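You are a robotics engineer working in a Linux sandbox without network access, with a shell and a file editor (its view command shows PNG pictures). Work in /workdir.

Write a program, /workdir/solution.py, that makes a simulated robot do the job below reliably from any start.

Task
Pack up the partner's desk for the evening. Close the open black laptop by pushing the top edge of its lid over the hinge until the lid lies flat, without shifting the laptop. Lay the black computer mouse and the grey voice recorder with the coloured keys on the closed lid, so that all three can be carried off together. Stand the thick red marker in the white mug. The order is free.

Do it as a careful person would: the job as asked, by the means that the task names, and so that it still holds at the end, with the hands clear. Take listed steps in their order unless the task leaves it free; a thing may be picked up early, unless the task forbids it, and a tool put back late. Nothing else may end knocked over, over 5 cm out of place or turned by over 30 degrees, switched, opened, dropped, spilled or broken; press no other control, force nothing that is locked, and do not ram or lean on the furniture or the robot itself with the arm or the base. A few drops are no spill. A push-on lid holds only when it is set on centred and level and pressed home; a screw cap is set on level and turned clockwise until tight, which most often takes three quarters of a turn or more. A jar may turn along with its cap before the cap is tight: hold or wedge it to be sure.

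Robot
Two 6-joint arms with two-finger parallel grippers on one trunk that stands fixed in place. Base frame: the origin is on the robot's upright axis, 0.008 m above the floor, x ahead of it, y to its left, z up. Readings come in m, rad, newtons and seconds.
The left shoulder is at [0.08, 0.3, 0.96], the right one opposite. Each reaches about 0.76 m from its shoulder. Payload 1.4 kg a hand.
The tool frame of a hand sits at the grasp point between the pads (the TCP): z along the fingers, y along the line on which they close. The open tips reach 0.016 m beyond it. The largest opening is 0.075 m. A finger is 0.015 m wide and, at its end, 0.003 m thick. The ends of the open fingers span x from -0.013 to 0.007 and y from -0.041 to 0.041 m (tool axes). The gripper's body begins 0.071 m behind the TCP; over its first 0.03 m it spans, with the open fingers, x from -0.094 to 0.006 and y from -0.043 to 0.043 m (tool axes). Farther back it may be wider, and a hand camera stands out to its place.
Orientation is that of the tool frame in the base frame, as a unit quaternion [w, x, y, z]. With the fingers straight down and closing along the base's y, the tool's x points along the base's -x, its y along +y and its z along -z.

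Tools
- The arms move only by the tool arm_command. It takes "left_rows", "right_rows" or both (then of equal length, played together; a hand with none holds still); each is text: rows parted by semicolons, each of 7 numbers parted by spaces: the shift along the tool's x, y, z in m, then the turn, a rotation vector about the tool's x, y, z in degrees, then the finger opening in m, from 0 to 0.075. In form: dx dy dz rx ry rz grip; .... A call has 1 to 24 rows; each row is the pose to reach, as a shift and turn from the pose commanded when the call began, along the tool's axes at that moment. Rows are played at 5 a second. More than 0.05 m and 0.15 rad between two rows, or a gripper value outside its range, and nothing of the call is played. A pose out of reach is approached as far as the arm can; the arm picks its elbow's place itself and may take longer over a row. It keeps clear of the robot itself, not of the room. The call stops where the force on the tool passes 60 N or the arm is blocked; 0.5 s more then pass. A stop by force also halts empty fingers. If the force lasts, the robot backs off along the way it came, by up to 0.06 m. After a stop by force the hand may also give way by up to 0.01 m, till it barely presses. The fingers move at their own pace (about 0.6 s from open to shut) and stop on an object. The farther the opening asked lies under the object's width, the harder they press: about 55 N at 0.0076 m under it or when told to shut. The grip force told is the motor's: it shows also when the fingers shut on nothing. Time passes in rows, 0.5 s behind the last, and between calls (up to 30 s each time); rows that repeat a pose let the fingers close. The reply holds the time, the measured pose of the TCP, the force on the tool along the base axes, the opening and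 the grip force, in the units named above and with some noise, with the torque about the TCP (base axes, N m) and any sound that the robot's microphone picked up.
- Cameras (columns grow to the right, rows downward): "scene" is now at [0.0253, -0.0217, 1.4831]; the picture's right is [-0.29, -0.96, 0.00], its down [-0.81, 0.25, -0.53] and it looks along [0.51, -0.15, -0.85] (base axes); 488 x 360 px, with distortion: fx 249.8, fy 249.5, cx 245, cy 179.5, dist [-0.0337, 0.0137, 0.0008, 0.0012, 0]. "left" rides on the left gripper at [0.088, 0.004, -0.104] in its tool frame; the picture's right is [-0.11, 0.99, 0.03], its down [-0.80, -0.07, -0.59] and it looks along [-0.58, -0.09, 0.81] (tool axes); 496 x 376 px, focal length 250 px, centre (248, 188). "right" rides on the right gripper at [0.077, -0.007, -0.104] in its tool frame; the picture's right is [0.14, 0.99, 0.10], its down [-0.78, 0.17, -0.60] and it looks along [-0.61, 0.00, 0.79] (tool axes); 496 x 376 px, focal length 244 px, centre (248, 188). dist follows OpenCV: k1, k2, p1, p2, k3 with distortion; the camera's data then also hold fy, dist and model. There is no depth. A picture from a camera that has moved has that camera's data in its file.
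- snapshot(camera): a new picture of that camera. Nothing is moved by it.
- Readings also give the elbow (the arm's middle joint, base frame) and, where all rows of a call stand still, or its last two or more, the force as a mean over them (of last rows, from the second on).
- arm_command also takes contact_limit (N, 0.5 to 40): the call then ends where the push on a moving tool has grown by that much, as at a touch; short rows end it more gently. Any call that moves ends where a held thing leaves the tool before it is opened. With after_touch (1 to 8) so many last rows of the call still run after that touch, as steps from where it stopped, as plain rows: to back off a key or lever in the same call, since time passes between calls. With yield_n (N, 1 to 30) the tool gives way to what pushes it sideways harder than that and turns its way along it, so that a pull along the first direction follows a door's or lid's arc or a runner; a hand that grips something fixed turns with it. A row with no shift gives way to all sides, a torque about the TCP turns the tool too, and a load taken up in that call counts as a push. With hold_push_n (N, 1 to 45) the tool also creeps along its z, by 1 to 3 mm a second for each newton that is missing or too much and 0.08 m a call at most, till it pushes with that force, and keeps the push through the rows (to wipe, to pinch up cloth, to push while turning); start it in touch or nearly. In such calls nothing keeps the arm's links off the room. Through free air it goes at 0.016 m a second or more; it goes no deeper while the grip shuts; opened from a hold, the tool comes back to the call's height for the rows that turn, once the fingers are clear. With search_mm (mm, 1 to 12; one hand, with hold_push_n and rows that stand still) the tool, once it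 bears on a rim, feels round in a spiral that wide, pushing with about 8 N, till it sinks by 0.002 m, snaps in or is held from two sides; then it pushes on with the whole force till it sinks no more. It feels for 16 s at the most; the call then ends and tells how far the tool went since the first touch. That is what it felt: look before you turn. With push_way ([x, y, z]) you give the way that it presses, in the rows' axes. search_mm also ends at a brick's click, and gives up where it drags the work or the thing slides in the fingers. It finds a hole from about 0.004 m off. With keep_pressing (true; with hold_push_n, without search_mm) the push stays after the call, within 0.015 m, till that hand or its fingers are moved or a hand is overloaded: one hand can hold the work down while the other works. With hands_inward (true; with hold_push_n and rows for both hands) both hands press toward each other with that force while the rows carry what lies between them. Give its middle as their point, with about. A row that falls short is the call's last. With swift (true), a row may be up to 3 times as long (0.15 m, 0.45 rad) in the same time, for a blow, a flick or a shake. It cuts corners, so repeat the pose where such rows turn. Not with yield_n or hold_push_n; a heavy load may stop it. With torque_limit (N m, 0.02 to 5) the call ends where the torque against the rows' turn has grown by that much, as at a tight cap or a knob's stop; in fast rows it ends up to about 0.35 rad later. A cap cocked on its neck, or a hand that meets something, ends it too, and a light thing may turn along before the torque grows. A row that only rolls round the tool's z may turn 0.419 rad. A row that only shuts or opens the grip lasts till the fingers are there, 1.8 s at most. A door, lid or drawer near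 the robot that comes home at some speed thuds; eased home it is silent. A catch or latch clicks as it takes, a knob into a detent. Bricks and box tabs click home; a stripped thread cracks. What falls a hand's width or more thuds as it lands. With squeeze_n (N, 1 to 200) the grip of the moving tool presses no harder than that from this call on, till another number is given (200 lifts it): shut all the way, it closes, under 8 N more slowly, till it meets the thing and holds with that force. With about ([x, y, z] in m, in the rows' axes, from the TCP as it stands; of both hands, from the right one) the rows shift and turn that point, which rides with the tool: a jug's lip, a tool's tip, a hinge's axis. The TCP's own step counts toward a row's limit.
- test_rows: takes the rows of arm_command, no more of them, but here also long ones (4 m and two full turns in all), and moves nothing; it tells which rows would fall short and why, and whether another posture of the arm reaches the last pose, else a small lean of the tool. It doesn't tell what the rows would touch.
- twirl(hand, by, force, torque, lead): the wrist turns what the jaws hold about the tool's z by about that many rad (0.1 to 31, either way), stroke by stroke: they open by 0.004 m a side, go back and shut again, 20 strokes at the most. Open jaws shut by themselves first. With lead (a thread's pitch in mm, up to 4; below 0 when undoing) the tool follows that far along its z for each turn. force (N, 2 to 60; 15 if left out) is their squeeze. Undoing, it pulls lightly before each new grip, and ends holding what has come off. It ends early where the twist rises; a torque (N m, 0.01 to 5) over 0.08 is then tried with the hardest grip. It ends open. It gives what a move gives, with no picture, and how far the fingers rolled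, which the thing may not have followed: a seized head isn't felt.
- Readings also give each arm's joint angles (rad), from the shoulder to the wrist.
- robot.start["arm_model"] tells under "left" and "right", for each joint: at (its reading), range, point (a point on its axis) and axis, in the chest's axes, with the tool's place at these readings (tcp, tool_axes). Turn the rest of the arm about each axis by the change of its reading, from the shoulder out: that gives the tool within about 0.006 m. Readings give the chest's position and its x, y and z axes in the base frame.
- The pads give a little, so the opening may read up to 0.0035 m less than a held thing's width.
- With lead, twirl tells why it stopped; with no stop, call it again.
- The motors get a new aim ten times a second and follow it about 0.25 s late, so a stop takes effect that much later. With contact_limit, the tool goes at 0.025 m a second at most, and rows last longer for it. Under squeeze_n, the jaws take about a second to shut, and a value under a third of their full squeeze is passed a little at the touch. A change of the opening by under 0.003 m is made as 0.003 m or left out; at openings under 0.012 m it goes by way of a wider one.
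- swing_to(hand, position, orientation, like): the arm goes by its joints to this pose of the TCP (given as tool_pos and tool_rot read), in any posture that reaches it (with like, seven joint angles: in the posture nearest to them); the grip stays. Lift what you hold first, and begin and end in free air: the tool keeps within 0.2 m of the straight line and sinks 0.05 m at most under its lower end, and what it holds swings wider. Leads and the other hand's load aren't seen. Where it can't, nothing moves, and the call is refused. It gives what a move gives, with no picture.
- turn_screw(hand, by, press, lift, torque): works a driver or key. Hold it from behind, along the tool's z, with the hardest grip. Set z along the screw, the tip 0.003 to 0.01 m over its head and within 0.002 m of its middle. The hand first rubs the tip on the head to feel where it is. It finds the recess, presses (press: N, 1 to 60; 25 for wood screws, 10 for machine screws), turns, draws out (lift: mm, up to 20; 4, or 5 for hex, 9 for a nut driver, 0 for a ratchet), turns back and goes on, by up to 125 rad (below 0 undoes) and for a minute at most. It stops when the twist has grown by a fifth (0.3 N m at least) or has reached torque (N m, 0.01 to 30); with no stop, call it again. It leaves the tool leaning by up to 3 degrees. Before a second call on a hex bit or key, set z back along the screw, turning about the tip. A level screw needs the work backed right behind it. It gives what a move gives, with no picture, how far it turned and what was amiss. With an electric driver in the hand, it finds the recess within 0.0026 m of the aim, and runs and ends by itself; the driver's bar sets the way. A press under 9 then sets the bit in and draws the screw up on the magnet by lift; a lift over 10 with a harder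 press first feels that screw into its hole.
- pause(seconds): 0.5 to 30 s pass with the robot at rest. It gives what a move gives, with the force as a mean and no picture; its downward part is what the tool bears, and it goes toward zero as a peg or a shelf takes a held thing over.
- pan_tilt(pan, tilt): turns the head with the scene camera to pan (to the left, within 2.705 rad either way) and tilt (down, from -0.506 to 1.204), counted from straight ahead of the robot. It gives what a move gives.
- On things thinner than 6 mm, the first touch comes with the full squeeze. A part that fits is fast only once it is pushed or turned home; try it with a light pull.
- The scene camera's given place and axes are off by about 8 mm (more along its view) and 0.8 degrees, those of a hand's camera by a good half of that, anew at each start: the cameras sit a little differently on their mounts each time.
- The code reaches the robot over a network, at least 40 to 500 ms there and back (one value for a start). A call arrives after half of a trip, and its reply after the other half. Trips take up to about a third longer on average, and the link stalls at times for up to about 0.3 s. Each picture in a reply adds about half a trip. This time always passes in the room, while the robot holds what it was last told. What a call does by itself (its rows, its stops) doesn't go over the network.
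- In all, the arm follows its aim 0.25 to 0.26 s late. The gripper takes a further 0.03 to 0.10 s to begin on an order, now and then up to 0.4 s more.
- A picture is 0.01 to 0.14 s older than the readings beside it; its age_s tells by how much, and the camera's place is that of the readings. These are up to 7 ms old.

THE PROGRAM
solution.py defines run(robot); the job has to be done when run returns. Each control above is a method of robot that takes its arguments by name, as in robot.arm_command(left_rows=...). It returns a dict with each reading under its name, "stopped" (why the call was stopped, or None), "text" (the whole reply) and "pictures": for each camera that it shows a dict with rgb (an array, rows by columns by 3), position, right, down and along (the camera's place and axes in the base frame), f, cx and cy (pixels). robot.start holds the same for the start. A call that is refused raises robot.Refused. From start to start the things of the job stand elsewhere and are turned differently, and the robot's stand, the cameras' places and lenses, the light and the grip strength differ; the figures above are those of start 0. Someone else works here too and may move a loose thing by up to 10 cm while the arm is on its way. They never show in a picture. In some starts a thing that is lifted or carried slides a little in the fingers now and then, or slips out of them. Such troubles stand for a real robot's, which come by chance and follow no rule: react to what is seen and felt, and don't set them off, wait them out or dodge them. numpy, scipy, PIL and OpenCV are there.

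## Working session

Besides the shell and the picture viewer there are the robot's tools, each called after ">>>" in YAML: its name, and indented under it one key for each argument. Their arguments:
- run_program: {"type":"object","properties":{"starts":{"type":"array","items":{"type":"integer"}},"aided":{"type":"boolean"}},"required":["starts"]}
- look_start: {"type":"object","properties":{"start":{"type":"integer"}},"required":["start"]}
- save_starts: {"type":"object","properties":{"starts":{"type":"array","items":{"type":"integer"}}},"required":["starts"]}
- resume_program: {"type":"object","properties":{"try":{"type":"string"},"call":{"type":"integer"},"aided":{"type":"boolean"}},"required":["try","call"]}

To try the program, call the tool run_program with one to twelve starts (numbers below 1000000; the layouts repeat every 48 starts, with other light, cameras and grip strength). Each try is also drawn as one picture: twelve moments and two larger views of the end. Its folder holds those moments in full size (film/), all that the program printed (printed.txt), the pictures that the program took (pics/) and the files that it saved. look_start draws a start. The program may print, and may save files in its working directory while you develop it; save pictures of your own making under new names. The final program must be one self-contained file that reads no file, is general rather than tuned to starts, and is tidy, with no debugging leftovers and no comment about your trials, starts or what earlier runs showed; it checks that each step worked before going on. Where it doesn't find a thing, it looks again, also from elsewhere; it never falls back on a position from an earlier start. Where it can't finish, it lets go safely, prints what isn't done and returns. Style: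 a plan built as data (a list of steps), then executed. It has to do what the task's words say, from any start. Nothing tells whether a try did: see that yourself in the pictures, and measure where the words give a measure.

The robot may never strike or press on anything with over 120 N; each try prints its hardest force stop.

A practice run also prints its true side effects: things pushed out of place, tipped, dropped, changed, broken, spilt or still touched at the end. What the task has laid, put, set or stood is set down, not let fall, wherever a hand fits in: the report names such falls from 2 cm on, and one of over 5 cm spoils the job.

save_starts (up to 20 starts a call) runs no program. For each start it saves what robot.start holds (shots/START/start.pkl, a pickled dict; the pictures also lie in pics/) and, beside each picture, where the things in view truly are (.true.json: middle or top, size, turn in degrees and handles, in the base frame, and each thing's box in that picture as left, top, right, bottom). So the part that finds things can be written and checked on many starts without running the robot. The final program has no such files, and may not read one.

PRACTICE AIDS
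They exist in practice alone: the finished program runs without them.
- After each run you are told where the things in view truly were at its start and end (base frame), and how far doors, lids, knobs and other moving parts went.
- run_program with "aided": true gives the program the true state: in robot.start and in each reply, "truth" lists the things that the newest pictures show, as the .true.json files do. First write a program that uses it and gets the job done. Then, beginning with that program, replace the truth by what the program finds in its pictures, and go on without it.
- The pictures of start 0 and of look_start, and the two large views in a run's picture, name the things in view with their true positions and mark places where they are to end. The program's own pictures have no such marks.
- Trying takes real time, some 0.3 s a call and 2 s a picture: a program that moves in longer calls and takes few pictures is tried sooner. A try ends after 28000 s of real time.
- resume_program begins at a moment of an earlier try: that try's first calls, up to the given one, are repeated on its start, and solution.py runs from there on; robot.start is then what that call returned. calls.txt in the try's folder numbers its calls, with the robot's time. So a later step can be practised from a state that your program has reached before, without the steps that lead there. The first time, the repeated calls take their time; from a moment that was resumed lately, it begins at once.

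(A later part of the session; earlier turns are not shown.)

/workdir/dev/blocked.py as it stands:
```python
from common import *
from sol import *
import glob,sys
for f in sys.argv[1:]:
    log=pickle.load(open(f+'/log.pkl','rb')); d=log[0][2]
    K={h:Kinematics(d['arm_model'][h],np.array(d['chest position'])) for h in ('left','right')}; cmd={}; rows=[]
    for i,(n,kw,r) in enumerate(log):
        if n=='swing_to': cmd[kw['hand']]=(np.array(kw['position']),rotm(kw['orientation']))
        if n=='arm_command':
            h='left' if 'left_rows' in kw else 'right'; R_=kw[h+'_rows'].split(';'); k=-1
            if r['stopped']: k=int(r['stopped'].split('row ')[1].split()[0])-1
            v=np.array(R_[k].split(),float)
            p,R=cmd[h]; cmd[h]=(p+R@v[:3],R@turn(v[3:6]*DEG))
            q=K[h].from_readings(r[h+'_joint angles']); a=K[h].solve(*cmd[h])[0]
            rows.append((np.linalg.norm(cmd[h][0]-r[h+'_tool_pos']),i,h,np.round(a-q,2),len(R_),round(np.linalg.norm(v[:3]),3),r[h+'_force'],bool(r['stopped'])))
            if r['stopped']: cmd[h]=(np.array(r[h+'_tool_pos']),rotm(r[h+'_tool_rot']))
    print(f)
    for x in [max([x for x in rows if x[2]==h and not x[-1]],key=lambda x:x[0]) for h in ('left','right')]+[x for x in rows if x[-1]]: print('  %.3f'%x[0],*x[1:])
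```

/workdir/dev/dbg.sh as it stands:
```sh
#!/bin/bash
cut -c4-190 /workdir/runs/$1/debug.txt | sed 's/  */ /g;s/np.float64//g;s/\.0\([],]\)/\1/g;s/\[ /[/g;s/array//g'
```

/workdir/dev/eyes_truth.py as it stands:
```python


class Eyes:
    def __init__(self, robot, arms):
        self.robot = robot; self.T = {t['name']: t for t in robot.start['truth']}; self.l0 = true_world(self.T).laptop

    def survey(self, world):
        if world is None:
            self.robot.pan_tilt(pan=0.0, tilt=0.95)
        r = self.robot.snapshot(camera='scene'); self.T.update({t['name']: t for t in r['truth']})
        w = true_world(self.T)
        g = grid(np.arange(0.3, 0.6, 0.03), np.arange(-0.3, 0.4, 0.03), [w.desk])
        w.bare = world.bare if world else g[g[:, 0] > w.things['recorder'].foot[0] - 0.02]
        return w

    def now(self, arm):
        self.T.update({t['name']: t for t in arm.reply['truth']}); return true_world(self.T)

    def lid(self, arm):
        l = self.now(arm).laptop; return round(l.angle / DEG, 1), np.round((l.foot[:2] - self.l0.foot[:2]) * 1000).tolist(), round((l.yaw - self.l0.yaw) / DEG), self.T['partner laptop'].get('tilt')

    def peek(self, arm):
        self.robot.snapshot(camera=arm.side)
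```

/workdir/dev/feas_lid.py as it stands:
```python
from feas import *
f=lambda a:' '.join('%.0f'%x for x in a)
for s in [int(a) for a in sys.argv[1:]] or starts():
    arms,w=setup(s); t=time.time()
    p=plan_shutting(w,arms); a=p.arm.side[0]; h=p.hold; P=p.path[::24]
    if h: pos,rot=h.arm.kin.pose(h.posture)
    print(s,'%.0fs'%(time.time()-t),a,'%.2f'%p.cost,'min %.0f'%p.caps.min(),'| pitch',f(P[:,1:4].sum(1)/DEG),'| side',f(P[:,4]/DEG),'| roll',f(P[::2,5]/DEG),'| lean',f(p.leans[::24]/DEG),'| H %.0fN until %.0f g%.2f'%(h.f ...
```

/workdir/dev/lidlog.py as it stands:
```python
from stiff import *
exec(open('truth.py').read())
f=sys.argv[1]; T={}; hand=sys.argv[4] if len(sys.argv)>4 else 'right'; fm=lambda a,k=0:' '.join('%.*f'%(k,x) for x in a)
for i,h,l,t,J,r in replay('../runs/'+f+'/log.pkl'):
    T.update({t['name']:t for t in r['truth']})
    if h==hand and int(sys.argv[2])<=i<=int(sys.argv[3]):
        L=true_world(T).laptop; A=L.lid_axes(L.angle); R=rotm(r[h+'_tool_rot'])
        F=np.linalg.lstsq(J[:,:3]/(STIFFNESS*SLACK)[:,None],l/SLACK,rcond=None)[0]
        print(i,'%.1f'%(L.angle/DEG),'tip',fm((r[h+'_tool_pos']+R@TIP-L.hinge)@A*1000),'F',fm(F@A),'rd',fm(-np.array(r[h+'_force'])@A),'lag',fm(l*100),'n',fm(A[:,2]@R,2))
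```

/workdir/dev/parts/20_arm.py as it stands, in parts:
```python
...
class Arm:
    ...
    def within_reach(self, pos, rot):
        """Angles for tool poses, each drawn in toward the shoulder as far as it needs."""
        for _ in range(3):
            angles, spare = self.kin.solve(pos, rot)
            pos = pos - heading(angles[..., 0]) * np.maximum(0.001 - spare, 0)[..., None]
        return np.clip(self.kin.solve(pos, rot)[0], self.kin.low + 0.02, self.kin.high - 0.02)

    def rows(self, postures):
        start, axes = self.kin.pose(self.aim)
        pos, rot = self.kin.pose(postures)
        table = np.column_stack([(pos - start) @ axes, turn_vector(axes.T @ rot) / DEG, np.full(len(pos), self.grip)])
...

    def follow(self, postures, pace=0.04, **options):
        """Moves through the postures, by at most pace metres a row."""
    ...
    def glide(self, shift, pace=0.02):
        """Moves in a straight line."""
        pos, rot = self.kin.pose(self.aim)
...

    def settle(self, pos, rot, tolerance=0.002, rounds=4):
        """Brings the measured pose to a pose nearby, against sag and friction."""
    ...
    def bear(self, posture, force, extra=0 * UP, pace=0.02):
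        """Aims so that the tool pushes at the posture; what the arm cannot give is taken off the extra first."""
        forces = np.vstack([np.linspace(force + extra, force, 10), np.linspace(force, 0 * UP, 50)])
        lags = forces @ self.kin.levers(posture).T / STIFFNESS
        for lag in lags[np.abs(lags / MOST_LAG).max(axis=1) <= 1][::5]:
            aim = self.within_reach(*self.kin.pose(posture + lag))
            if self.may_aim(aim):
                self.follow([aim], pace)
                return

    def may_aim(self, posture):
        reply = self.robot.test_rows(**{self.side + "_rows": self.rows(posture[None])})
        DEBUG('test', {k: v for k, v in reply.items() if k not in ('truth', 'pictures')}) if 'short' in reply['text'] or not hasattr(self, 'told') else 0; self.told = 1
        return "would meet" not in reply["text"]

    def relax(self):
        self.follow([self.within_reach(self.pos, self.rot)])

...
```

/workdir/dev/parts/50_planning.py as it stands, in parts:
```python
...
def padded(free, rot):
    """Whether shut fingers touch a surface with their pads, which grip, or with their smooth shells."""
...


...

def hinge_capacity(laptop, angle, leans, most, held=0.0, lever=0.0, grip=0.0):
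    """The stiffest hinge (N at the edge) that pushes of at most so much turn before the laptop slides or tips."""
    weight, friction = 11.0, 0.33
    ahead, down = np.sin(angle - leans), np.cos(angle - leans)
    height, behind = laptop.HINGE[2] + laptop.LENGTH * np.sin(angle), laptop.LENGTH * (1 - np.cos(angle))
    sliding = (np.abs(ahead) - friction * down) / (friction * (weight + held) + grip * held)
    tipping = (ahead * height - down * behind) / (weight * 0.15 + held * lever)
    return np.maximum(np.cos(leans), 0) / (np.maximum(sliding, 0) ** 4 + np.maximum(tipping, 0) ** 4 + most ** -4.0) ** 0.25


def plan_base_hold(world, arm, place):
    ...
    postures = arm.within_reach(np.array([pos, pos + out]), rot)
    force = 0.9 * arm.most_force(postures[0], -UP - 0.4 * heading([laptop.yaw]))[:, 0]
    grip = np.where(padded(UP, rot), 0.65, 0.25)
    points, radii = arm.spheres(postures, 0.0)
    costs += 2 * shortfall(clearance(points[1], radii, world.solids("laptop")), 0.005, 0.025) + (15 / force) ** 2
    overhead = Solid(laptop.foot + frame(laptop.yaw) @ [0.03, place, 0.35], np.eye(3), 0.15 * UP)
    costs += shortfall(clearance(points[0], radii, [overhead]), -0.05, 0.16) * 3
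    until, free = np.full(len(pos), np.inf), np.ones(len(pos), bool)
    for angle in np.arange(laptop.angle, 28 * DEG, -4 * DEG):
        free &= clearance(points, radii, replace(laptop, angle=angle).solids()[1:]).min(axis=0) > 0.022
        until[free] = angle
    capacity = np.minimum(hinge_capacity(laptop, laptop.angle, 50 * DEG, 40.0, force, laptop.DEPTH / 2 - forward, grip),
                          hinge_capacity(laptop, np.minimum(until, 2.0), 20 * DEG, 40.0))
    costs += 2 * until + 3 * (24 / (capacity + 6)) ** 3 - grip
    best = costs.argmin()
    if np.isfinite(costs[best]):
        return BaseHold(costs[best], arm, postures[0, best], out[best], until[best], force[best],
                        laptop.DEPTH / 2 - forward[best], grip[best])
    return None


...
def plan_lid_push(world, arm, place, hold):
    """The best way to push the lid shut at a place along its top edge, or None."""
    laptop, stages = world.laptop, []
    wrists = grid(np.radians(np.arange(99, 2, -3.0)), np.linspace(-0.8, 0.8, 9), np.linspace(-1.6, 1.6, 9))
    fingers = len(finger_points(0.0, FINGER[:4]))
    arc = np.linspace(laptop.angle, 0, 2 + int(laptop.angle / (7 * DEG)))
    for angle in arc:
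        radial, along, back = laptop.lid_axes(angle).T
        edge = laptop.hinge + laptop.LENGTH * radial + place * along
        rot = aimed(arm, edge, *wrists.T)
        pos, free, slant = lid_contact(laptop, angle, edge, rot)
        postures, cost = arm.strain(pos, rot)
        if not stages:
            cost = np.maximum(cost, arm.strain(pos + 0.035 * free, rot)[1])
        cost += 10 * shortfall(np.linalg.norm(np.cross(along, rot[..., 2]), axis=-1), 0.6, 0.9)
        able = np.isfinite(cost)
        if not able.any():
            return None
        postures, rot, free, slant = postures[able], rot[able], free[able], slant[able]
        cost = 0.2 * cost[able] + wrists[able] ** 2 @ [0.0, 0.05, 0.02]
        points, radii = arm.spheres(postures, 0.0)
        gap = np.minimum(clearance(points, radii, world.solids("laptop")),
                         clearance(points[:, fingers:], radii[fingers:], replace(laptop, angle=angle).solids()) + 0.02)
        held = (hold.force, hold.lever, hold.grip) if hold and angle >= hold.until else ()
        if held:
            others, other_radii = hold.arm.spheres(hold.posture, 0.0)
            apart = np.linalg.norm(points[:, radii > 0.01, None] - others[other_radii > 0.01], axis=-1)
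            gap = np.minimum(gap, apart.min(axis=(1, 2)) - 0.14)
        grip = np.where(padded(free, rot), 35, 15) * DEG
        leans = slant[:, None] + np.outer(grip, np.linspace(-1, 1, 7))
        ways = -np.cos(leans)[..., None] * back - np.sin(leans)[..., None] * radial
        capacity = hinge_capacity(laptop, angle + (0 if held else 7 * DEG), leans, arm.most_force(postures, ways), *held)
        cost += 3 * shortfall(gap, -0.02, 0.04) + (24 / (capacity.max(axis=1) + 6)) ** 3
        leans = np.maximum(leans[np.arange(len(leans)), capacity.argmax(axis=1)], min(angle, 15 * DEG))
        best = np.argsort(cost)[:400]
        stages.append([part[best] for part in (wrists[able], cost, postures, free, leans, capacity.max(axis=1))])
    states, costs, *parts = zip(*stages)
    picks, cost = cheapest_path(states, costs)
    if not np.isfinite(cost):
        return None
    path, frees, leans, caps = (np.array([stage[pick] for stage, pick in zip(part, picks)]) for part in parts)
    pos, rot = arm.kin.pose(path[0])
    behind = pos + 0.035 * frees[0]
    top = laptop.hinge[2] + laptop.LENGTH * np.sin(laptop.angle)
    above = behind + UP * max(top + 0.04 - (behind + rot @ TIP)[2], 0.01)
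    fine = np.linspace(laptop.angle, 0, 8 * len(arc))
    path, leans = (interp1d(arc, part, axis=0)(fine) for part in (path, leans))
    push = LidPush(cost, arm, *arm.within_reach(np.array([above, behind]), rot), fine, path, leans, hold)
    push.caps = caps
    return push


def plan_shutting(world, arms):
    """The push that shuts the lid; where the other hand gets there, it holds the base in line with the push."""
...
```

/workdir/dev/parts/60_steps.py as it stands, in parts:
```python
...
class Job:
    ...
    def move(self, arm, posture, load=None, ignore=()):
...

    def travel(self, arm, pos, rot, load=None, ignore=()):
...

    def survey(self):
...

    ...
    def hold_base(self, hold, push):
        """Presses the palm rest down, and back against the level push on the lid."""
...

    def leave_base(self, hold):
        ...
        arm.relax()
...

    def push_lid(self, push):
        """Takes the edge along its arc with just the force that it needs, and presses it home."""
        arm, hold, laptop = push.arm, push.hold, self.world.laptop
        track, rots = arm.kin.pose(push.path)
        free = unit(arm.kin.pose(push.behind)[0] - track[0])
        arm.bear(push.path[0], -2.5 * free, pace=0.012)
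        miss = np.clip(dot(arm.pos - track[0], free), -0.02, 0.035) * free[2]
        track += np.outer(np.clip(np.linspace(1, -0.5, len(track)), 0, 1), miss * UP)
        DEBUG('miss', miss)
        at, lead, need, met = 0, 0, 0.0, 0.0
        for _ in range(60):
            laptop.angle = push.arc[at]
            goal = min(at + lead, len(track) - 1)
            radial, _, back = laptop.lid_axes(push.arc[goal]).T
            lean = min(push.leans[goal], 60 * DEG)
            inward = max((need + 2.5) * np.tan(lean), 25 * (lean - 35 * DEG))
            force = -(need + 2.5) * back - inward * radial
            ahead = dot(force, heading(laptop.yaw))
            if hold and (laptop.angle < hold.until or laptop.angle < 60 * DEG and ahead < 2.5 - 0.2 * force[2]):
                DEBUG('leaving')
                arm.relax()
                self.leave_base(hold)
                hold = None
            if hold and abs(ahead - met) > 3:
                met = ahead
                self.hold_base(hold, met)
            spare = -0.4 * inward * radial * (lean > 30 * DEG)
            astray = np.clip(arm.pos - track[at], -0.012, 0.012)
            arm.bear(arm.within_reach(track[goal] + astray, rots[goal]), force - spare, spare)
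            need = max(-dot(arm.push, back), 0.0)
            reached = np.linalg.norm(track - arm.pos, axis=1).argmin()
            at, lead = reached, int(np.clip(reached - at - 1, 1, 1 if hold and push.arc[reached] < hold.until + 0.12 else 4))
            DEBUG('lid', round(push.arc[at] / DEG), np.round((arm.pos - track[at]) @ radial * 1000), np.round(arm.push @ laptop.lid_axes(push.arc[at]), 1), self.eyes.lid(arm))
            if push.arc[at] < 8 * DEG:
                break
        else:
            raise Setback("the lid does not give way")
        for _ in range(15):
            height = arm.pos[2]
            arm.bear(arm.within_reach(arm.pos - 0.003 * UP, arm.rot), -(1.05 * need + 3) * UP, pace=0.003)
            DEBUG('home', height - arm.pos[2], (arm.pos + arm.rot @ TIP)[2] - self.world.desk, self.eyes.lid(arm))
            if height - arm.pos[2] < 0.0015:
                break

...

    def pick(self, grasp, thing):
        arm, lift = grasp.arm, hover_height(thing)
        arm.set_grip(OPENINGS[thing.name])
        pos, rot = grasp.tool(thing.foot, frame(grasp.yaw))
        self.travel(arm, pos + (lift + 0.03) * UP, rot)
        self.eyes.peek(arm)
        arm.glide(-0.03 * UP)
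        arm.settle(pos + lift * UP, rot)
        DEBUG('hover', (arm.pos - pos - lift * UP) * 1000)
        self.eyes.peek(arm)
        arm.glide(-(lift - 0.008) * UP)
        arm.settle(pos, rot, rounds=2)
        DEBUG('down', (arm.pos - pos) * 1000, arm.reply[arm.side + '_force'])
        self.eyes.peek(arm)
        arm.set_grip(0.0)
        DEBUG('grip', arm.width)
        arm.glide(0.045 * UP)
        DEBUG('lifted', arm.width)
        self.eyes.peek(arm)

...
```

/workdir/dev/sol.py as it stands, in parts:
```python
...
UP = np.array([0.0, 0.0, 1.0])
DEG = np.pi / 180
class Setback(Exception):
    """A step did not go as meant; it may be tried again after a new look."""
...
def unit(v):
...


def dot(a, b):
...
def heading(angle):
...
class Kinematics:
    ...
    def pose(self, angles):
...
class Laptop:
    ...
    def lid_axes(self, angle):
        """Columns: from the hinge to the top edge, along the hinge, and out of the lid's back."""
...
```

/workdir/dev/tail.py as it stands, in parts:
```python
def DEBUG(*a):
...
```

View /workdir/runs/014_start8/film.png

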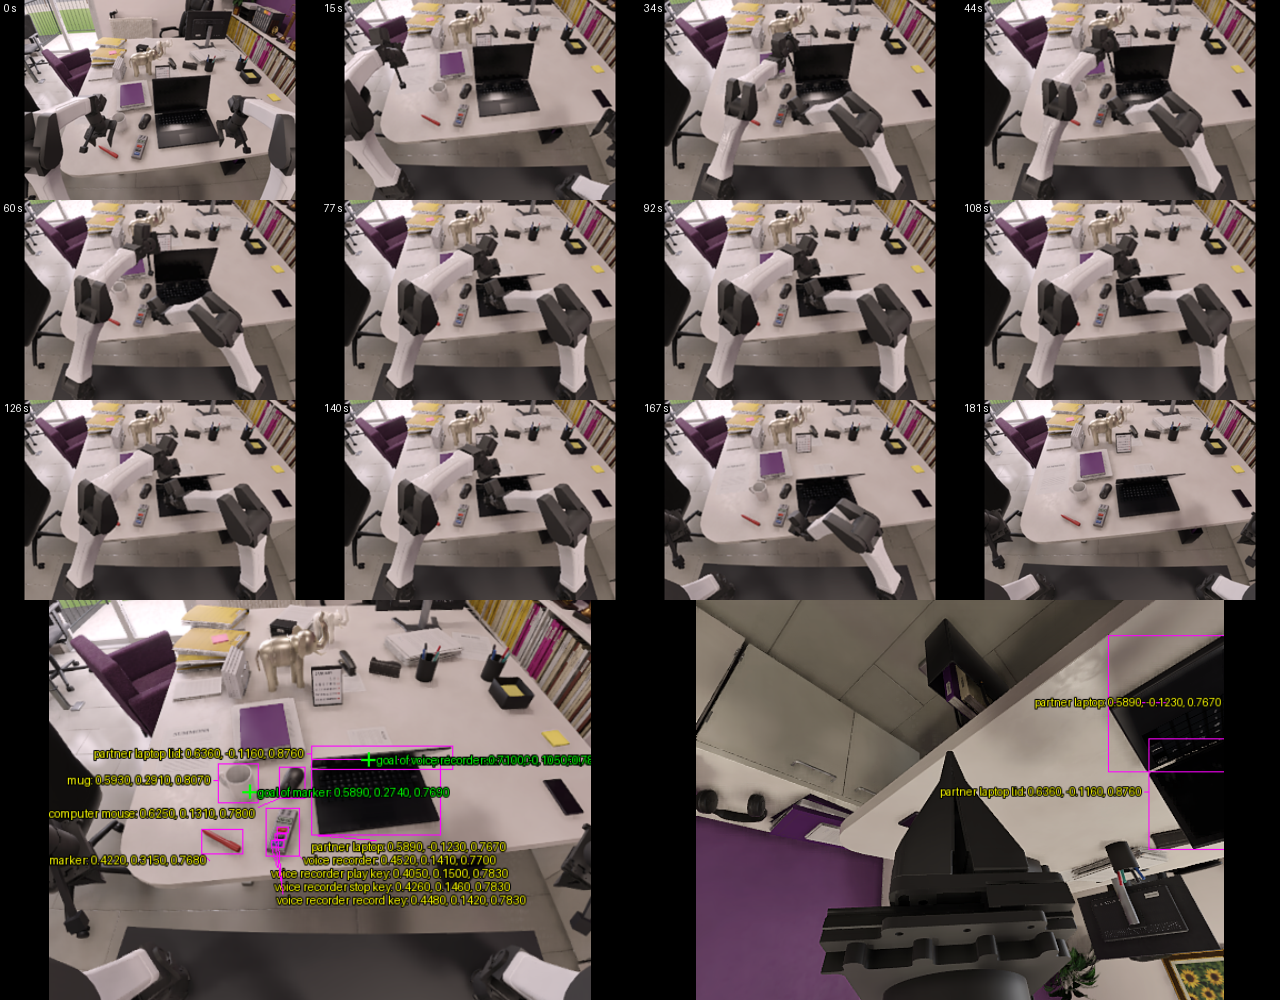

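```bash
cd /workdir/dev && python3 - <<'E'
p='parts/20_arm.py'; s=open(p).read()
old=s[s.index("        reply = self.robot.test_rows"):s.index("    def relax(")]
s=s.replace(old,'''        return "would meet" not in self.robot.test_rows(**{self.side + "_rows": self.rows(posture[None])})["text"]

''')
s=s.replace("<= 1][::5]:","<= 1][::6]:")
open(p,'w').write(s)

p='parts/50_planning.py'; s=open(p).read()
s=s.replace("    arc = np.linspace(laptop.angle, 0, 2 + int(laptop.angle / (7 * DEG)))\n","    end = hold.until if hold else 0.0\n    arc = np.linspace(laptop.angle, end, 2 + int((laptop.angle - end) / (7 * DEG)))\n")
s=s.replace("held = (hold.force, hold.lever, hold.grip) if hold and angle >= hold.until else ()\n        if held:","held = (hold.force, hold.lever, hold.grip) if hold else ()\n        if hold:")
s=s.replace("angle + (0 if held else 7 * DEG), leans","angle, leans").replace("np.where(padded(free, rot), 35, 15)","np.where(padded(free, rot), 38, 15)")
s=s.replace("fine = np.linspace(laptop.angle, 0, 8 * len(arc))","fine = np.linspace(laptop.angle, end, 8 * len(arc) - 7)")
s=s.replace("for angle in np.arange(laptop.angle, 28 * DEG, -4 * DEG):","for angle in np.arange(laptop.angle - 12 * DEG, 36 * DEG, -4 * DEG):")
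s=s.replace("hinge_capacity(laptop, np.minimum(until, 2.0), 20 * DEG, 40.0))","hinge_capacity(laptop, np.minimum(until, 2.0), 24 * DEG, 40.0))")
open(p,'w').write(s)

p='parts/60_steps.py'; s=open(p).read()
old=s[s.index("    def push_lid("):s.index("    def pick(")]
new='''    def push_lid(self, push):
        """Takes the edge along its arc with just the force that it needs, to the arc's end or until it stands."""
        arm, hold, laptop = push.arm, push.hold, self.world.laptop
        track, rots = arm.kin.pose(push.path)
        free = unit(arm.kin.pose(push.behind)[0] - track[0])
        arm.bear(push.path[0], -3 * free, pace=0.012)
        miss = np.clip(dot(arm.pos - track[0], free), -0.02, 0.035) * free[2]
        track += np.outer(np.clip(1 + (push.arc - laptop.angle) / 1.3, 0, 1), miss * UP)
        DEBUG('miss', miss)
        at, lead, need, met, stalls = 0, 0, 0.0, 0.0, 0
        for _ in range(70):
            goal, home = min(at + lead, len(track) - 1), push.arc[at] < 12 * DEG
            axes, lean = laptop.lid_axes(push.arc[goal]), min(push.leans[goal], 58 * DEG)
            inward = np.maximum((need + 1) * np.tan([lean - 10 * DEG, lean]), 25 * (lean - 38 * DEG))
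            astray = (arm.pos - track[at]) @ axes * [1, 1, 0]
            if np.linalg.norm(astray) > 0.055:
                raise Setback("the fingers slipped off the lid")
            force = -axes @ (np.clip(250 * astray, -4, 4) + [inward[0], 0.0, need + 2.5])
            ahead = dot(force, heading(laptop.yaw))
            if hold and abs(ahead - met) > 3:
                met = ahead
                self.hold_base(hold, met)
            before = arm.pos
            arm.bear(arm.within_reach(before + track[goal] - track[at], rots[goal]), force,
                     (inward[0] - inward[1]) * axes[:, 0], pace=0.006 if home else 0.02)
            stalls = stalls + 1 if dot(before - arm.pos, axes[:, 2]) < 0.0025 else 0
            need = max(-dot(arm.push, axes[:, 2]), need + 2.0 if stalls else 0.0)
            reached = np.linalg.norm(track - arm.pos, axis=1).argmin()
            at, lead = reached, int(np.clip(reached - at - 1, 1, 4))
            laptop.angle = push.arc[at]
            DEBUG('lid', round(push.arc[at] / DEG), np.round(astray[:2] * 1000), np.round(arm.push @ axes), stalls, self.eyes.lid(arm))
            if hold and at >= len(track) - 3 or home and stalls >= 3 and need > 12 or need > 34:
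                return

    def leave_lid(self, push):
        arm, hold = push.arm, push.hold
        arm.relax()
        arm.glide(0.03 * unit(UP + self.world.laptop.lid_axes(self.world.laptop.angle)[:, 2]))
        arm.glide(0.04 * UP)
        self.move(arm, arm.rest)
        if hold:
            self.leave_base(hold)

    def shut_lid(self):
        for _ in range(4):
            if self.world.laptop.angle < 2 * DEG:
                return
            push = plan_shutting(self.world, self.arms)
            arm, hold = push.arm, push.hold
            DEBUG('plan', arm.side, push.cost, hold and np.round([hold.force, hold.until / DEG, hold.grip], 2))
            arm.grip = 0.0
            self.move(arm, push.above)
            try:
                if hold:
                    pos, rot = hold.arm.kin.pose(hold.posture)
                    hold.arm.grip = 0.0
                    self.travel(hold.arm, pos + 0.03 * UP, rot)
                    hold.arm.settle(pos + 0.025 * UP, rot, 0.004)
                    hold.arm.glide(-0.025 * UP)
                    self.hold_base(hold, 0.0)
                arm.follow([push.behind], pace=0.02)
                self.push_lid(push)
            except Setback as setback:
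                print(setback)
            self.leave_lid(push)
            DEBUG('end', self.eyes.lid(arm))
            self.survey()

'''
s=s.replace(old,new); open(p,'w').write(s)
E
python3 build.py dev truth.py eyes_truth.py only_lid.py; python3 feas_lid.py 4 16 2 15 33 19 7; cat > lidsum.sh <<'E'
#!/bin/bash
for r in $(ls /workdir/runs | grep ^$1); do echo == $r $(grep -c '# lid' /workdir/runs/$r/debug.txt); /workdir/dev/dbg.sh $r | grep -vE '^ (lid|held|clear|shut)' | cut -c1-150 | head -${2:-12} | tr '\n' ';'; echo; done
E
chmod +x lidsum.sh
```

```text
4 3s r 1.19 min 13 | pitch 15 35 56 77 | side 21 33 33 22 | roll -0 -48 | lean 51 33 29 15 | H 22N until 45 g0.25 [ 0.075 -0.08 ] 48
16 3s r 1.23 min 13 | pitch 18 36 56 69 | side 10 10 22 11 | roll -1 -48 | lean 51 29 27 15 | H 24N until 49 g0.65 [ 0.075 -0.135] 61
2 1s r 1.47 min 11 | pitch 6 6 | side -0 0 | roll -0 | lean 38 38 | H 14N until 73 g0.25 [0.055 0.135] 30
15 1s r 0.91 min 13 | pitch 9 9 9 9 | side -11 -11 -11 -11 | roll -0 0 | lean 38 38 25 15 | H 15N until 45 g0.25 [0.055 0.135] 35
33 1s r 1.24 min 11 | pitch 15 15 15 | side -0 0 1 | roll -23 -23 | lean 38 38 25 | H 14N until 61 g0.25 [0.075 0.135] 35
19 2s r 2.53 min 5 | pitch 86 80 45 39 39 45 | side 34 46 -1 -1 -1 -1 | roll -1 -1 -1 | lean 78 56 38 25 15 0 NOHOLD None None
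7 4s r 0.29 min 24 | pitch 66 64 58 58 | side -12 -13 -14 -14 | roll 67 65 | lean 48 38 25 15 | H 25N until 37 g0.65 [0.075 0.08 ] 61
```

>>> run_program:
  starts: [4,7,16,15]
  aided: true

```text
start 4: the program ran to its end; ended at 97 s after 99 calls; force stops 0; side effects: none; picture: runs/015_start4/film.png
truly, at the start (base frame, m): partner laptop lid middle [0.682, -0.181, 0.898], turned to 101.5 degrees (shut 0.0, open 105.0); computer mouse middle [0.642, 0.173, 0.776], turned 101.0 degrees; partner laptop middle [0.536, -0.175, 0.766], turned -92.0 degrees; voice recorder middle [0.458, 0.126, 0.769], turned 97.0 degrees; marker middle [0.517, 0.249, 0.767], turned -71.0 degrees; mug middle [0.624, 0.305, 0.806], turned 178.0 degrees; partner laptop print key middle [0.574, -0.326, 0.772], slid to -0.0 (shut 0.0, open 0.002); voice recorder record key middle [0.462, 0.127, 0.782], slid to -0.0 (shut 0.0, open 0.002); voice recorder stop key middle [0.483, 0.13, 0.782], slid to -0.0 (shut 0.0, open 0.002); voice recorder play key middle [0.505, 0.132, 0.782], slid to -0.0 (shut 0.0, open 0.002); partner laptop power key middle [0.628, -0.328, 0.772], slid to -0.0 (shut 0.0, open 0.002)
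truly, at the end (base frame, m): partner laptop lid middle [0.576, -0.176, 0.868], turned to 46.6 degrees (shut 0.0, open 105.0); computer mouse middle [0.642, 0.173, 0.776], turned 101.0 degrees; partner laptop middle [0.538, -0.174, 0.766], turned -93.0 degrees; voice recorder middle [0.458, 0.126, 0.769], turned 97.0 degrees; marker middle [0.517, 0.249, 0.767], turned -71.0 degrees; mug middle [0.624, 0.305, 0.806], turned 178.0 degrees; partner laptop print key middle [0.574, -0.325, 0.772], slid to -0.0 (shut 0.0, open 0.002); voice recorder record key middle [0.462, 0.127, 0.782], slid to -0.0 (shut 0.0, open 0.002)
truly, parts that move: partner laptop lid turns from 0 (shut) to 105 (open) degrees: 101.5 at the start, 46.6 to 101.5 on the way, 46.6 at the end; partner laptop print key slides from 0 (shut) to 2 (open) mm: -0 at the start, -0 to -0 on the way, -0 at the end; voice recorder record key slides from 0 (shut) to 2 (open) mm: -0 at the start, -0 to -0 on the way, -0 at the end; voice recorder stop key slides from 0 (shut) to 2 (open) mm: -0 at the start, -0 to -0 on the way, -0 at the end; voice recorder play key slides from 0 (shut) to 2 (open) mm: -0 at the start, -0 to -0 on the way, -0 at the end; partner laptop power key slides from 0 (shut) to 2 (open) mm: -0 at the start, -0 to -0 on the way, -0 at the end
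no clear way for the left arm

start 7: the program ran to its end; ended at 212 s after 186 calls; force stops 0; side effects: none; picture: runs/015_start7/film.png
truly, at the start (base frame, m): partner laptop lid middle [0.476, -0.271, 0.885], turned to 105.0 degrees (shut 0.0, open 105.0); computer mouse middle [0.591, 0.054, 0.767], turned -90.0 degrees; partner laptop middle [0.49, -0.119, 0.755], turned 175.0 degrees; voice recorder middle [0.408, 0.135, 0.758], turned 91.0 degrees; marker middle [0.416, 0.276, 0.756], turned 173.0 degrees; mug middle [0.549, 0.222, 0.795], turned 63.0 degrees; voice recorder record key middle [0.412, 0.135, 0.771], slid to -0.0 (shut 0.0, open 0.002); voice recorder stop key middle [0.434, 0.135, 0.771], slid to -0.0 (shut 0.0, open 0.002); voice recorder play key middle [0.456, 0.135, 0.771], slid to -0.0 (shut 0.0, open 0.002); partner laptop power key middle [0.332, -0.202, 0.762], slid to -0.0 (shut 0.0, open 0.002); partner laptop print key middle [0.337, -0.149, 0.762], slid to -0.0 (shut 0.0, open 0.002); summons sheet middle [0.777, 0.434, 0.748], its own corners [[0.626, 0.535, 0.748], [0.632, 0.325, 0.748], [0.928, 0.333, 0.748], [0.923, 0.543, 0.747]], 100% lying open
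truly, at the end (base frame, m): partner laptop lid middle [0.481, -0.213, 0.887], turned to 77.2 degrees (shut 0.0, open 105.0); computer mouse middle [0.591, 0.054, 0.767], turned -90.0 degrees; partner laptop middle [0.49, -0.119, 0.755], turned 175.0 degrees; voice recorder middle [0.408, 0.135, 0.758], turned 91.0 degrees; marker middle [0.416, 0.276, 0.756], turned 173.0 degrees; mug middle [0.549, 0.222, 0.795], turned 63.0 degrees; partner laptop power key middle [0.332, -0.202, 0.762], slid to -0.0 (shut 0.0, open 0.002); partner laptop print key middle [0.337, -0.149, 0.762], slid to -0.0 (shut 0.0, open 0.002); voice recorder record key middle [0.412, 0.135, 0.771], slid to -0.0 (shut 0.0, open 0.002); voice recorder stop key middle [0.434, 0.135, 0.771], slid to -0.0 (shut 0.0, open 0.002); voice recorder play key middle [0.456, 0.135, 0.771], slid to -0.0 (shut 0.0, open 0.002)
truly, parts that move: partner laptop lid turns from 0 (shut) to 105 (open) degrees: 105 at the start, 77.2 to 105 on the way, 77.2 at the end; voice recorder record key slides from 0 (shut) to 2 (open) mm: -0 at the start, -0 to -0 on the way, -0 at the end; voice recorder stop key slides from 0 (shut) to 2 (open) mm: -0 at the start, -0 to -0 on the way, -0 at the end; voice recorder play key slides from 0 (shut) to 2 (open) mm: -0 at the start, -0 to -0 on the way, -0 at the end; partner laptop power key slides from 0 (shut) to 2 (open) mm: -0 at the start, -0 to -0 on the way, -0 at the end; partner laptop print key slides from 0 (shut) to 2 (open) mm: -0 at the start, -0 to -0 on the way, -0 at the end
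the fingers slipped off the lid
the fingers slipped off the lid
the fingers slipped off the lid
the fingers slipped off the lid

start 16: the program ran to its end; ended at 299 s after 213 calls; force stops 0; side effects: none; picture: runs/015_start16/film.png
truly, at the start (base frame, m): partner laptop lid middle [0.669, -0.204, 0.881], turned to 105.0 degrees (shut 0.0, open 105.0); computer mouse middle [0.607, 0.12, 0.762], turned 174.0 degrees; partner laptop middle [0.517, -0.194, 0.751], turned -94.0 degrees; voice recorder middle [0.425, 0.215, 0.755], turned -172.0 degrees; marker middle [0.396, 0.359, 0.753], turned -28.0 degrees; mug middle [0.546, 0.306, 0.791], turned 110.0 degrees; voice recorder play key middle [0.418, 0.262, 0.767], slid to -0.0 (shut 0.0, open 0.002); voice recorder stop key middle [0.421, 0.24, 0.767], slid to -0.0 (shut 0.0, open 0.002); voice recorder record key middle [0.424, 0.219, 0.767], slid to -0.0 (shut 0.0, open 0.002); partner laptop print key middle [0.55, -0.346, 0.758], slid to -0.0 (shut 0.0, open 0.002); partner laptop power key middle [0.603, -0.35, 0.758], slid to -0.0 (shut 0.0, open 0.002); court diary middle [0.825, 0.208, 0.784], turned -72.0 degrees; summons sheet middle [0.761, 0.52, 0.744], its own corners [[0.599, 0.602, 0.744], [0.63, 0.394, 0.744], [0.924, 0.439, 0.744], [0.892, 0.646, 0.744]], 100% lying open
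truly, at the end (base frame, m): partner laptop lid middle [0.639, -0.187, 0.882], turned to 104.2 degrees (shut 0.0, open 105.0); computer mouse middle [0.607, 0.12, 0.762], turned 174.0 degrees; partner laptop middle [0.488, -0.196, 0.751], turned -87.0 degrees; voice recorder middle [0.425, 0.215, 0.755], turned -172.0 degrees; marker middle [0.396, 0.359, 0.753], turned -28.0 degrees; mug middle [0.546, 0.306, 0.791], turned 110.0 degrees; voice recorder play key middle [0.418, 0.262, 0.767], slid to -0.0 (shut 0.0, open 0.002); voice recorder stop key middle [0.421, 0.24, 0.767], slid to -0.0 (shut 0.0, open 0.002); voice recorder record key middle [0.424, 0.219, 0.767], slid to -0.0 (shut 0.0, open 0.002); partner laptop print key middle [0.54, -0.343, 0.758], slid to -0.0 (shut 0.0, open 0.002)
truly, parts that move: partner laptop lid turns from 0 (shut) to 105 (open) degrees: 105 at the start, 104.2 to 105 on the way, 104.2 at the end; voice recorder play key slides from 0 (shut) to 2 (open) mm: -0 at the start, -0 to -0 on the way, -0 at the end; voice recorder stop key slides from 0 (shut) to 2 (open) mm: -0 at the start, -0 to -0 on the way, -0 at the end; voice recorder record key slides from 0 (shut) to 2 (open) mm: -0 at the start, -0 to -0 on the way, -0 at the end; partner laptop print key slides from 0 (shut) to 2 (open) mm: -0 at the start, -0 to -0 on the way, -0 at the end; partner laptop power key slides from 0 (shut) to 2 (open) mm: -0 at the start, -0 to -0 on the way, -0 at the end
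the right arm was stopped: stopped in row 1 (right hand): the arm was blocked; the commanded pose is now the measured one
the fingers slipped off the lid
the right arm was stopped: stopped in row 2 (right hand): the arm was blocked; the commanded pose is now the measured one

start 15: the program ran to its end; ended at 283 s after 228 calls; force stops 0; side effects: none; picture: runs/015_start15/film.png
truly, at the start (base frame, m): partner laptop lid middle [0.519, -0.221, 0.892], turned to 101.0 degrees (shut 0.0, open 105.0); computer mouse middle [0.679, 0.148, 0.771], turned -156.0 degrees; partner laptop middle [0.656, -0.173, 0.76], turned 109.0 degrees; voice recorder middle [0.589, 0.135, 0.763], turned -8.0 degrees; marker middle [0.519, 0.171, 0.761], turned -86.0 degrees; mug middle [0.644, 0.323, 0.8], turned 28.0 degrees; partner laptop power key middle [0.515, -0.064, 0.767], slid to -0.0 (shut 0.0, open 0.002); voice recorder play key middle [0.583, 0.087, 0.776], slid to -0.0 (shut 0.0, open 0.002); partner laptop print key middle [0.566, -0.047, 0.767], slid to -0.0 (shut 0.0, open 0.002)
truly, at the end (base frame, m): partner laptop lid middle [0.525, -0.217, 0.893], turned to 98.1 degrees (shut 0.0, open 105.0); computer mouse middle [0.679, 0.148, 0.771], turned -156.0 degrees; partner laptop middle [0.656, -0.173, 0.76], turned 109.0 degrees; voice recorder middle [0.589, 0.135, 0.763], turned -8.0 degrees; marker middle [0.519, 0.171, 0.761], turned -86.0 degrees; mug middle [0.644, 0.323, 0.8], turned 28.0 degrees
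truly, parts that move: partner laptop lid turns from 0 (shut) to 105 (open) degrees: 101 at the start, 98.1 to 101 on the way, 98.1 at the end; partner laptop power key slides from 0 (shut) to 2 (open) mm: -0 at the start, -0 to -0 on the way, -0 at the end; voice recorder play key slides from 0 (shut) to 2 (open) mm: -0 at the start, -0 to -0 on the way, -0 at the end; partner laptop print key slides from 0 (shut) to 2 (open) mm: -0 at the start, -0 to -0 on the way, -0 at the end
the fingers slipped off the lid
the fingers slipped off the lid
the fingers slipped off the lid
the fingers slipped off the lid
```

```bash
cd /workdir/dev && ./lidsum.sh 015
```

```text
== 015_start15 45
 plan right 0.9133 [15.3 45. 0.25]; miss -0.0004; fingers slipped off the lid; end (100.2, [0, 0], 0, 0); plan right 0.9143 [15.29 48.2 0.25]; miss -0.0005; fingers slipped off the lid; end (99.3, [0, 0], 0, 0); plan right 0.8877 [15.29 47.3 0.25]; miss -0.0002; fingers slipped off the lid; end (98.8, [0, 0], 0, 0);
== 015_start16 35
 plan right 1.2336 [24.35 49. 0.65]; miss 0.0105; call 44 ['stopped in row 1 (right hand): the arm was blocked; the commanded pose is now the measured one']; right arm was stopped: stopped in row 1 (right hand): the arm was blocked; the commanded pose is now the measured one; end (104.5, [0, 0], 0, 0); plan right 1.2192 [24.35 48.5 0.65]; miss 0.0105; fingers slipped off the lid; end (104.4, [-1, 0], 0, 0); plan right 1.2103 [24.38 48.4 0.65]; miss 0.0102; call 138 ['stopped in row 2 (right hand): the arm was blocked; the commanded pose is now the measured one'];
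== 015_start4 24
 plan right 1.1938 [22.39 45.5 0.25]; miss 0.034;clear way for the left arm;
== 015_start7 36
 plan right 0.2944 [25.48 37. 0.65]; miss 0.0003; fingers slipped off the lid; end (77.8, [0, 0], 0, 0); plan right 0.147 [27.84 37.8 0.65]; miss -0.0006; fingers slipped off the lid; end (77.6, [0, 0], 0, 0); plan right 0.1472 [27.84 37.6 0.65]; miss -0.0005; fingers slipped off the lid; end (77.4, [0, 0], 0, 0);
```

```bash
cd /workdir/dev && python3 lidlog.py 015_start15 18 60 | head -16; echo;  python3 lidlog.py 015_start7 14 100 | cut -c1-100| grep -v 'tip [2-9][6-9]\|tip [3-9][0-9][0-9]' | head -36
```

```text
19 101.0 tip 198 133 17 F -0 -0 -0 rd 2 -0 1 lag -0 0 -1 0 0 -0 n 0.39 0.23 -0.89
23 101.0 tip 208 132 9 F -1 1 -4 rd -5 1 -5 lag -0 2 -0 -4 0 -0 n 0.32 0.24 -0.92
25 101.0 tip 196 129 10 F -1 0 -2 rd 3 -1 -2 lag -0 1 -0 0 1 -0 n 0.38 0.22 -0.90
29 101.0 tip 197 129 9 F -3 2 -9 rd -7 1 -11 lag -0 3 -1 -6 1 -0 n 0.36 0.23 -0.90
33 100.9 tip 192 129 9 F -4 1 -10 rd -7 2 -9 lag -0 3 -2 -4 2 -1 n 0.36 0.23 -0.90
35 100.9 tip 190 128 9 F -6 2 -15 rd -8 2 -13 lag -0 3 -2 -6 4 -1 n 0.36 0.24 -0.90
39 100.8 tip 184 127 9 F -7 1 -15 rd -9 1 -13 lag -0 3 -3 -4 5 -1 n 0.36 0.23 -0.90
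41 100.7 tip 178 126 8 F -8 1 -17 rd -10 0 -16 lag -1 3 -3 -6 5 -1 n 0.37 0.23 -0.90
45 100.6 tip 170 125 9 F -9 1 -19 rd -10 1 -17 lag -0 3 -4 -5 6 -1 n 0.37 0.23 -0.90
47 100.4 tip 160 123 9 F -9 1 -18 rd -14 -0 -17 lag -0 3 -4 -4 6 -2 n 0.37 0.23 -0.90
51 100.2 tip 148 121 9 F -10 2 -19 rd -10 0 -14 lag -0 3 -4 -4 6 -2 n 0.37 0.23 -0.90
52 100.2 tip 146 122 9 F -0 0 -1 rd 3 -1 3 lag 0 -0 0 -1 1 -0 n 0.38 0.23 -0.90
53 100.2 tip 171 123 25 F 1 -1 3 rd 3 -1 4 lag -0 -1 1 2 1 -0 n 0.36 0.23 -0.90
54 100.2 tip 205 123 22 F 1 -1 2 rd 4 1 -1 lag -0 -1 -0 1 1 -0 n 0.38 0.23 -0.90
55 100.2 tip 217 -77 118 F 1 0 1 rd 1 0 3 lag 0 -0 -1 0 1 0 n 0.72 -0.39 -0.58
56 100.2 tip 252 -108 336 F 3 0 0 rd 3 -0 2 lag 0 -1 -1 0 1 0 n 0.54 -0.84 0.03

15 105.0 tip 212 80 54 F -2 -2 -0 rd -3 1 -1 lag 0 -0 2 -2 -0 0 n -0.93 -0.35 0.09
17 105.0 tip 207 81 15 F -5 -2 -2 rd -4 3 -6 lag 2 -0 0 -0 -2 1 n -0.93 -0.35 0.07
21 105.0 tip 204 83 16 F -6 -1 -3 rd -4 2 -4 lag 2 1 2 3 -3 1 n -0.93 -0.36 0.09
23 105.0 tip 204 83 15 F -7 -2 -5 rd -5 1 -8 lag 3 0 2 2 -7 1 n -0.93 -0.36 0.08
27 104.9 tip 204 83 15 F -11 -3 -8 rd -6 -0 -9 lag 5 1 2 4 -11 1 n -0.93 -0.36 0.08
31 104.9 tip 203 83 14 F -14 -2 -11 rd -8 -3 -12 lag 6 2 3 7 -15 0 n -0.93 -0.36 0.08
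35 104.8 tip 203 84 13 F -17 -3 -14 rd -14 0 -17 lag 8 3 5 9 -19 0 n -0.93 -0.36 0.07
39 104.4 tip 202 85 12 F -19 -2 -17 rd -19 1 -21 lag 9 4 5 12 -22 -1 n -0.94 -0.35 0.06
41 102.0 tip 201 85 10 F -19 -1 -19 rd -16 1 -18 lag 9 4 6 13 -23 -1 n -0.94 -0.34 -0.01
45 98.1 tip 199 85 7 F -15 0 -19 rd -12 -1 -20 lag 9 4 4 13 -23 -1 n -0.93 -0.35 -0.10
47 95.8 tip 198 83 6 F -18 -2 -22 rd -15 -2 -24 lag 10 4 5 9 -24 1 n -0.91 -0.41 -0.12
51 94.5 tip 197 85 6 F -18 -1 -25 rd -16 -0 -24 lag 10 6 6 12 -29 2 n -0.90 -0.41 -0.14
53 92.1 tip 197 85 6 F -16 0 -26 rd -19 0 -23 lag 10 6 7 13 -30 1 n -0.89 -0.40 -0.20
55 88.9 tip 194 85 6 F -16 1 -26 rd -17 1 -22 lag 10 7 7 13 -28 1 n -0.88 -0.40 -0.26
57 85.3 tip 193 84 6 F -14 1 -25 rd -14 -3 -23 lag 9 7 7 13 -26 1 n -0.85 -0.40 -0.33
59 81.1 tip 192 84 6 F -16 -0 -26 rd -16 -1 -23 lag 9 8 8 12 -21 0 n -0.82 -0.40 -0.41
61 78.0 tip 161 100 7 F -9 3 -23 rd -6 4 -21 lag 8 5 5 10 -23 1 n -0.79 -0.43 -0.43
63 77.8 tip 133 116 6 F -7 -2 -23 rd -6 3 -23 lag 8 3 2 -5 -23 5 n -0.78 -0.47 -0.42
64 77.8 tip 131 114 9 F 1 0 -1 rd 1 -2 -1 lag 0 0 -0 0 -2 -0 n -0.78 -0.47 -0.41
65 77.8 tip 146 117 26 F 7 3 5 rd 1 1 1 lag -1 -1 -1 2 -1 -2 n -0.78 -0.47 -0.41
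66 77.8 tip 185 116 36 F 4 2 3 rd 2 0 1 lag -1 -1 -1 1 -1 -1 n -0.78 -0.47 -0.41
67 77.8 tip 148 234 256 F -1 0 0 rd -0 1 -1 lag -1 -0 1 -0 0 -1 n -0.60 -0.80 -0.06
79 77.8 tip 207 135 44 F 0 -0 -0 rd -2 2 -1 lag -0 1 0 -0 -1 -1 n -0.24 -0.49 -0.84
81 77.8 tip 206 136 4 F 0 -0 -1 rd -0 3 -4 lag 0 -1 1 -1 -1 1 n -0.22 -0.47 -0.85
83 77.8 tip 202 135 4 F -1 -0 -2 rd -1 4 -4 lag 1 -1 1 -0 -0 1 n -0.23 -0.48 -0.84
87 77.8 tip 198 135 4 F -1 0 -5 rd -0 -2 -4 lag 2 1 0 0 -3 -0 n -0.23 -0.50 -0.84
91 77.7 tip 189 135 4 F -1 0 -7 rd -2 1 -8 lag 2 1 1 0 -4 0 n -0.22 -0.51 -0.83
93 77.7 tip 180 135 3 F -0 -0 -9 rd -2 1 -10 lag 3 1 2 -0 -7 2 n -0.22 -0.52 -0.83
97 77.7 tip 167 137 3 F -0 0 -10 rd -1 0 -10 lag 3 2 1 0 -8 2 n -0.20 -0.53 -0.82
99 77.6 tip 148 139 3 F 1 0 -9 rd -2 0 -11 lag 3 2 1 0 -9 2 n -0.20 -0.55 -0.81
100 77.6 tip 146 138 5 F 0 0 -1 rd -1 -0 -0 lag 0 0 -0 1 -1 0 n -0.21 -0.56 -0.80
```

```bash
cd /workdir/dev && python3 blocked.py ../runs/015_start16; ./dbg.sh 015_start16 | tail -32 | cut -c1-100; ./dbg.sh 015_start4 | tail -5
```

```text
../runs/015_start16
  0.144 167 left [ 0.08  0.18  0.06  0.09  0.06 -0.02] 2 0.029 [0.3, -0.9, 2.5] False
  0.185 38 right [ 0.07  0.07  0.08  0.42 -0.09  0.03] 2 0.03 [15.9, -2.6, 9.5] False
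  0.098 44 right [ 0.03  0.05  0.03  0.24 -0.05  0.02] 1 0.016 [-0.6, 0.3, -0.7] True
  0.066 138 right [ 0.01  0.06 -0.    0.16 -0.03  0.01] 2 0.023 [0.7, 1.1, -1.1] True
 held [-20. -14. 7.] [13.1 -1.6 -27.1]
 lid 103 [-1. 4.] [-5. -0. -7.] 0 (104.4, [-1, 0], 0, 0)
 held [-20. -14. 6.] [14.9 -1.9 -31.8]
 lid 102 [-0. 3.] [-7. -0. -9.] 0 (104.3, [-1, 0], 0, 0)
 lid 101 [-3. 2.] [-8. -0. -11.] 0 (104.3, [-1, 0], 0, 0)
 held [-20. -13. 6.] [17. -2.1 -32.3]
 lid 100 [-3. 2.] [-9. -0. -13.] 0 (104.3, [-1, 0], 0, 0)
 call 138 ['stopped in row 2 (right hand): the arm was blocked; the commanded pose is now the measur
 right arm was stopped: stopped in row 2 (right hand): the arm was blocked; the commanded pose is no
 end (104.2, [-1, 0], 0, 0)
 plan right 1.2048 [24.38 48.2 0.65]
 held [-11. -46. 61.] [18.7 -5.2 -28.6]
 miss 0.0101
 held [-16. -40. 53.] [20.7 -5.5 -33. ]
 lid 103 [1. 5.] [-5. -2. 2.] 0 (104.2, [-1, 0], 0, 0)
 lid 103 [-1. 3.] [-3. -0. -4.] 1 (104.2, [-1, 0], 0, 0)
 held [-21. -28. 29.] [18.9 -3.9 -33.7]
 lid 101 [0. 3.] [-5. -1. -2.] 0 (104.2, [-7, 0], 2, 0)
 lid 100 [-2. -2.] [-2. 1. -6.] 0 (104.2, [-7, 0], 2, 0)
 lid 97 [-0. -1.] [-5. -0. -5.] 0 (104.2, [-11, 0], 3, 0)
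 lid 96 [-3. -3.] [-4. 1. -6.] 0 (104.2, [-14, 0], 4, 0)
 lid 93 [-1. -4.] [-5. 0. -4.] 0 (104.2, [-22, -1], 6, 0)
 lid 89 [-2. -8.] [-3. 2. -6.] 0 (104.2, [-26, -1], 7, 0)
 lid 76 [1. -6.] [-3. -0. -0.] 0 (104.2, [-29, -2], 7, 0)
 held [-20. -32. 33.] [17.7 -3.9 -29.8]
 lid 72 [-37. 7.] [1. -0. -1.] 0 (104.2, [-29, -2], 7, 0)
 lid 69 [-21. -6.] [-1. 0. -1.] 0 (104.2, [-29, -2], 7, 0)
 lid 63 [2. 3.] [-1. -1. -1.] 0 (104.2, [-29, -2], 7, 0)
 lid 58 [-4. 1.] [-2. -0. -1.] 0 (104.2, [-29, -2], 7, 0)
 lid 51 [3. 2.] [-3. 0. -2.] 0 (104.2, [-29, -2], 7, 0)
 lid 48 [7. -1.] [0. -0. -1.] 0 (104.2, [-29, -2], 7, 0)
 end (104.2, [-29, -2], 7, 0)
 lid 55 [7. -16.] [-9. 4. -16.] 0 (58.4, [0, 0], 0, 0)
 held [-2. 6. -7.] [5.1 -0.2 -21.6]
 lid 49 [12. -15.] [-11. 4. -18.] 0 (51.3, [0, -1], 0, 0)
 lid 45 [12. -13.] [-8. 3. -20.] 0 (47.2, [0, -1], 0, 0)
clear way for the left arm
```

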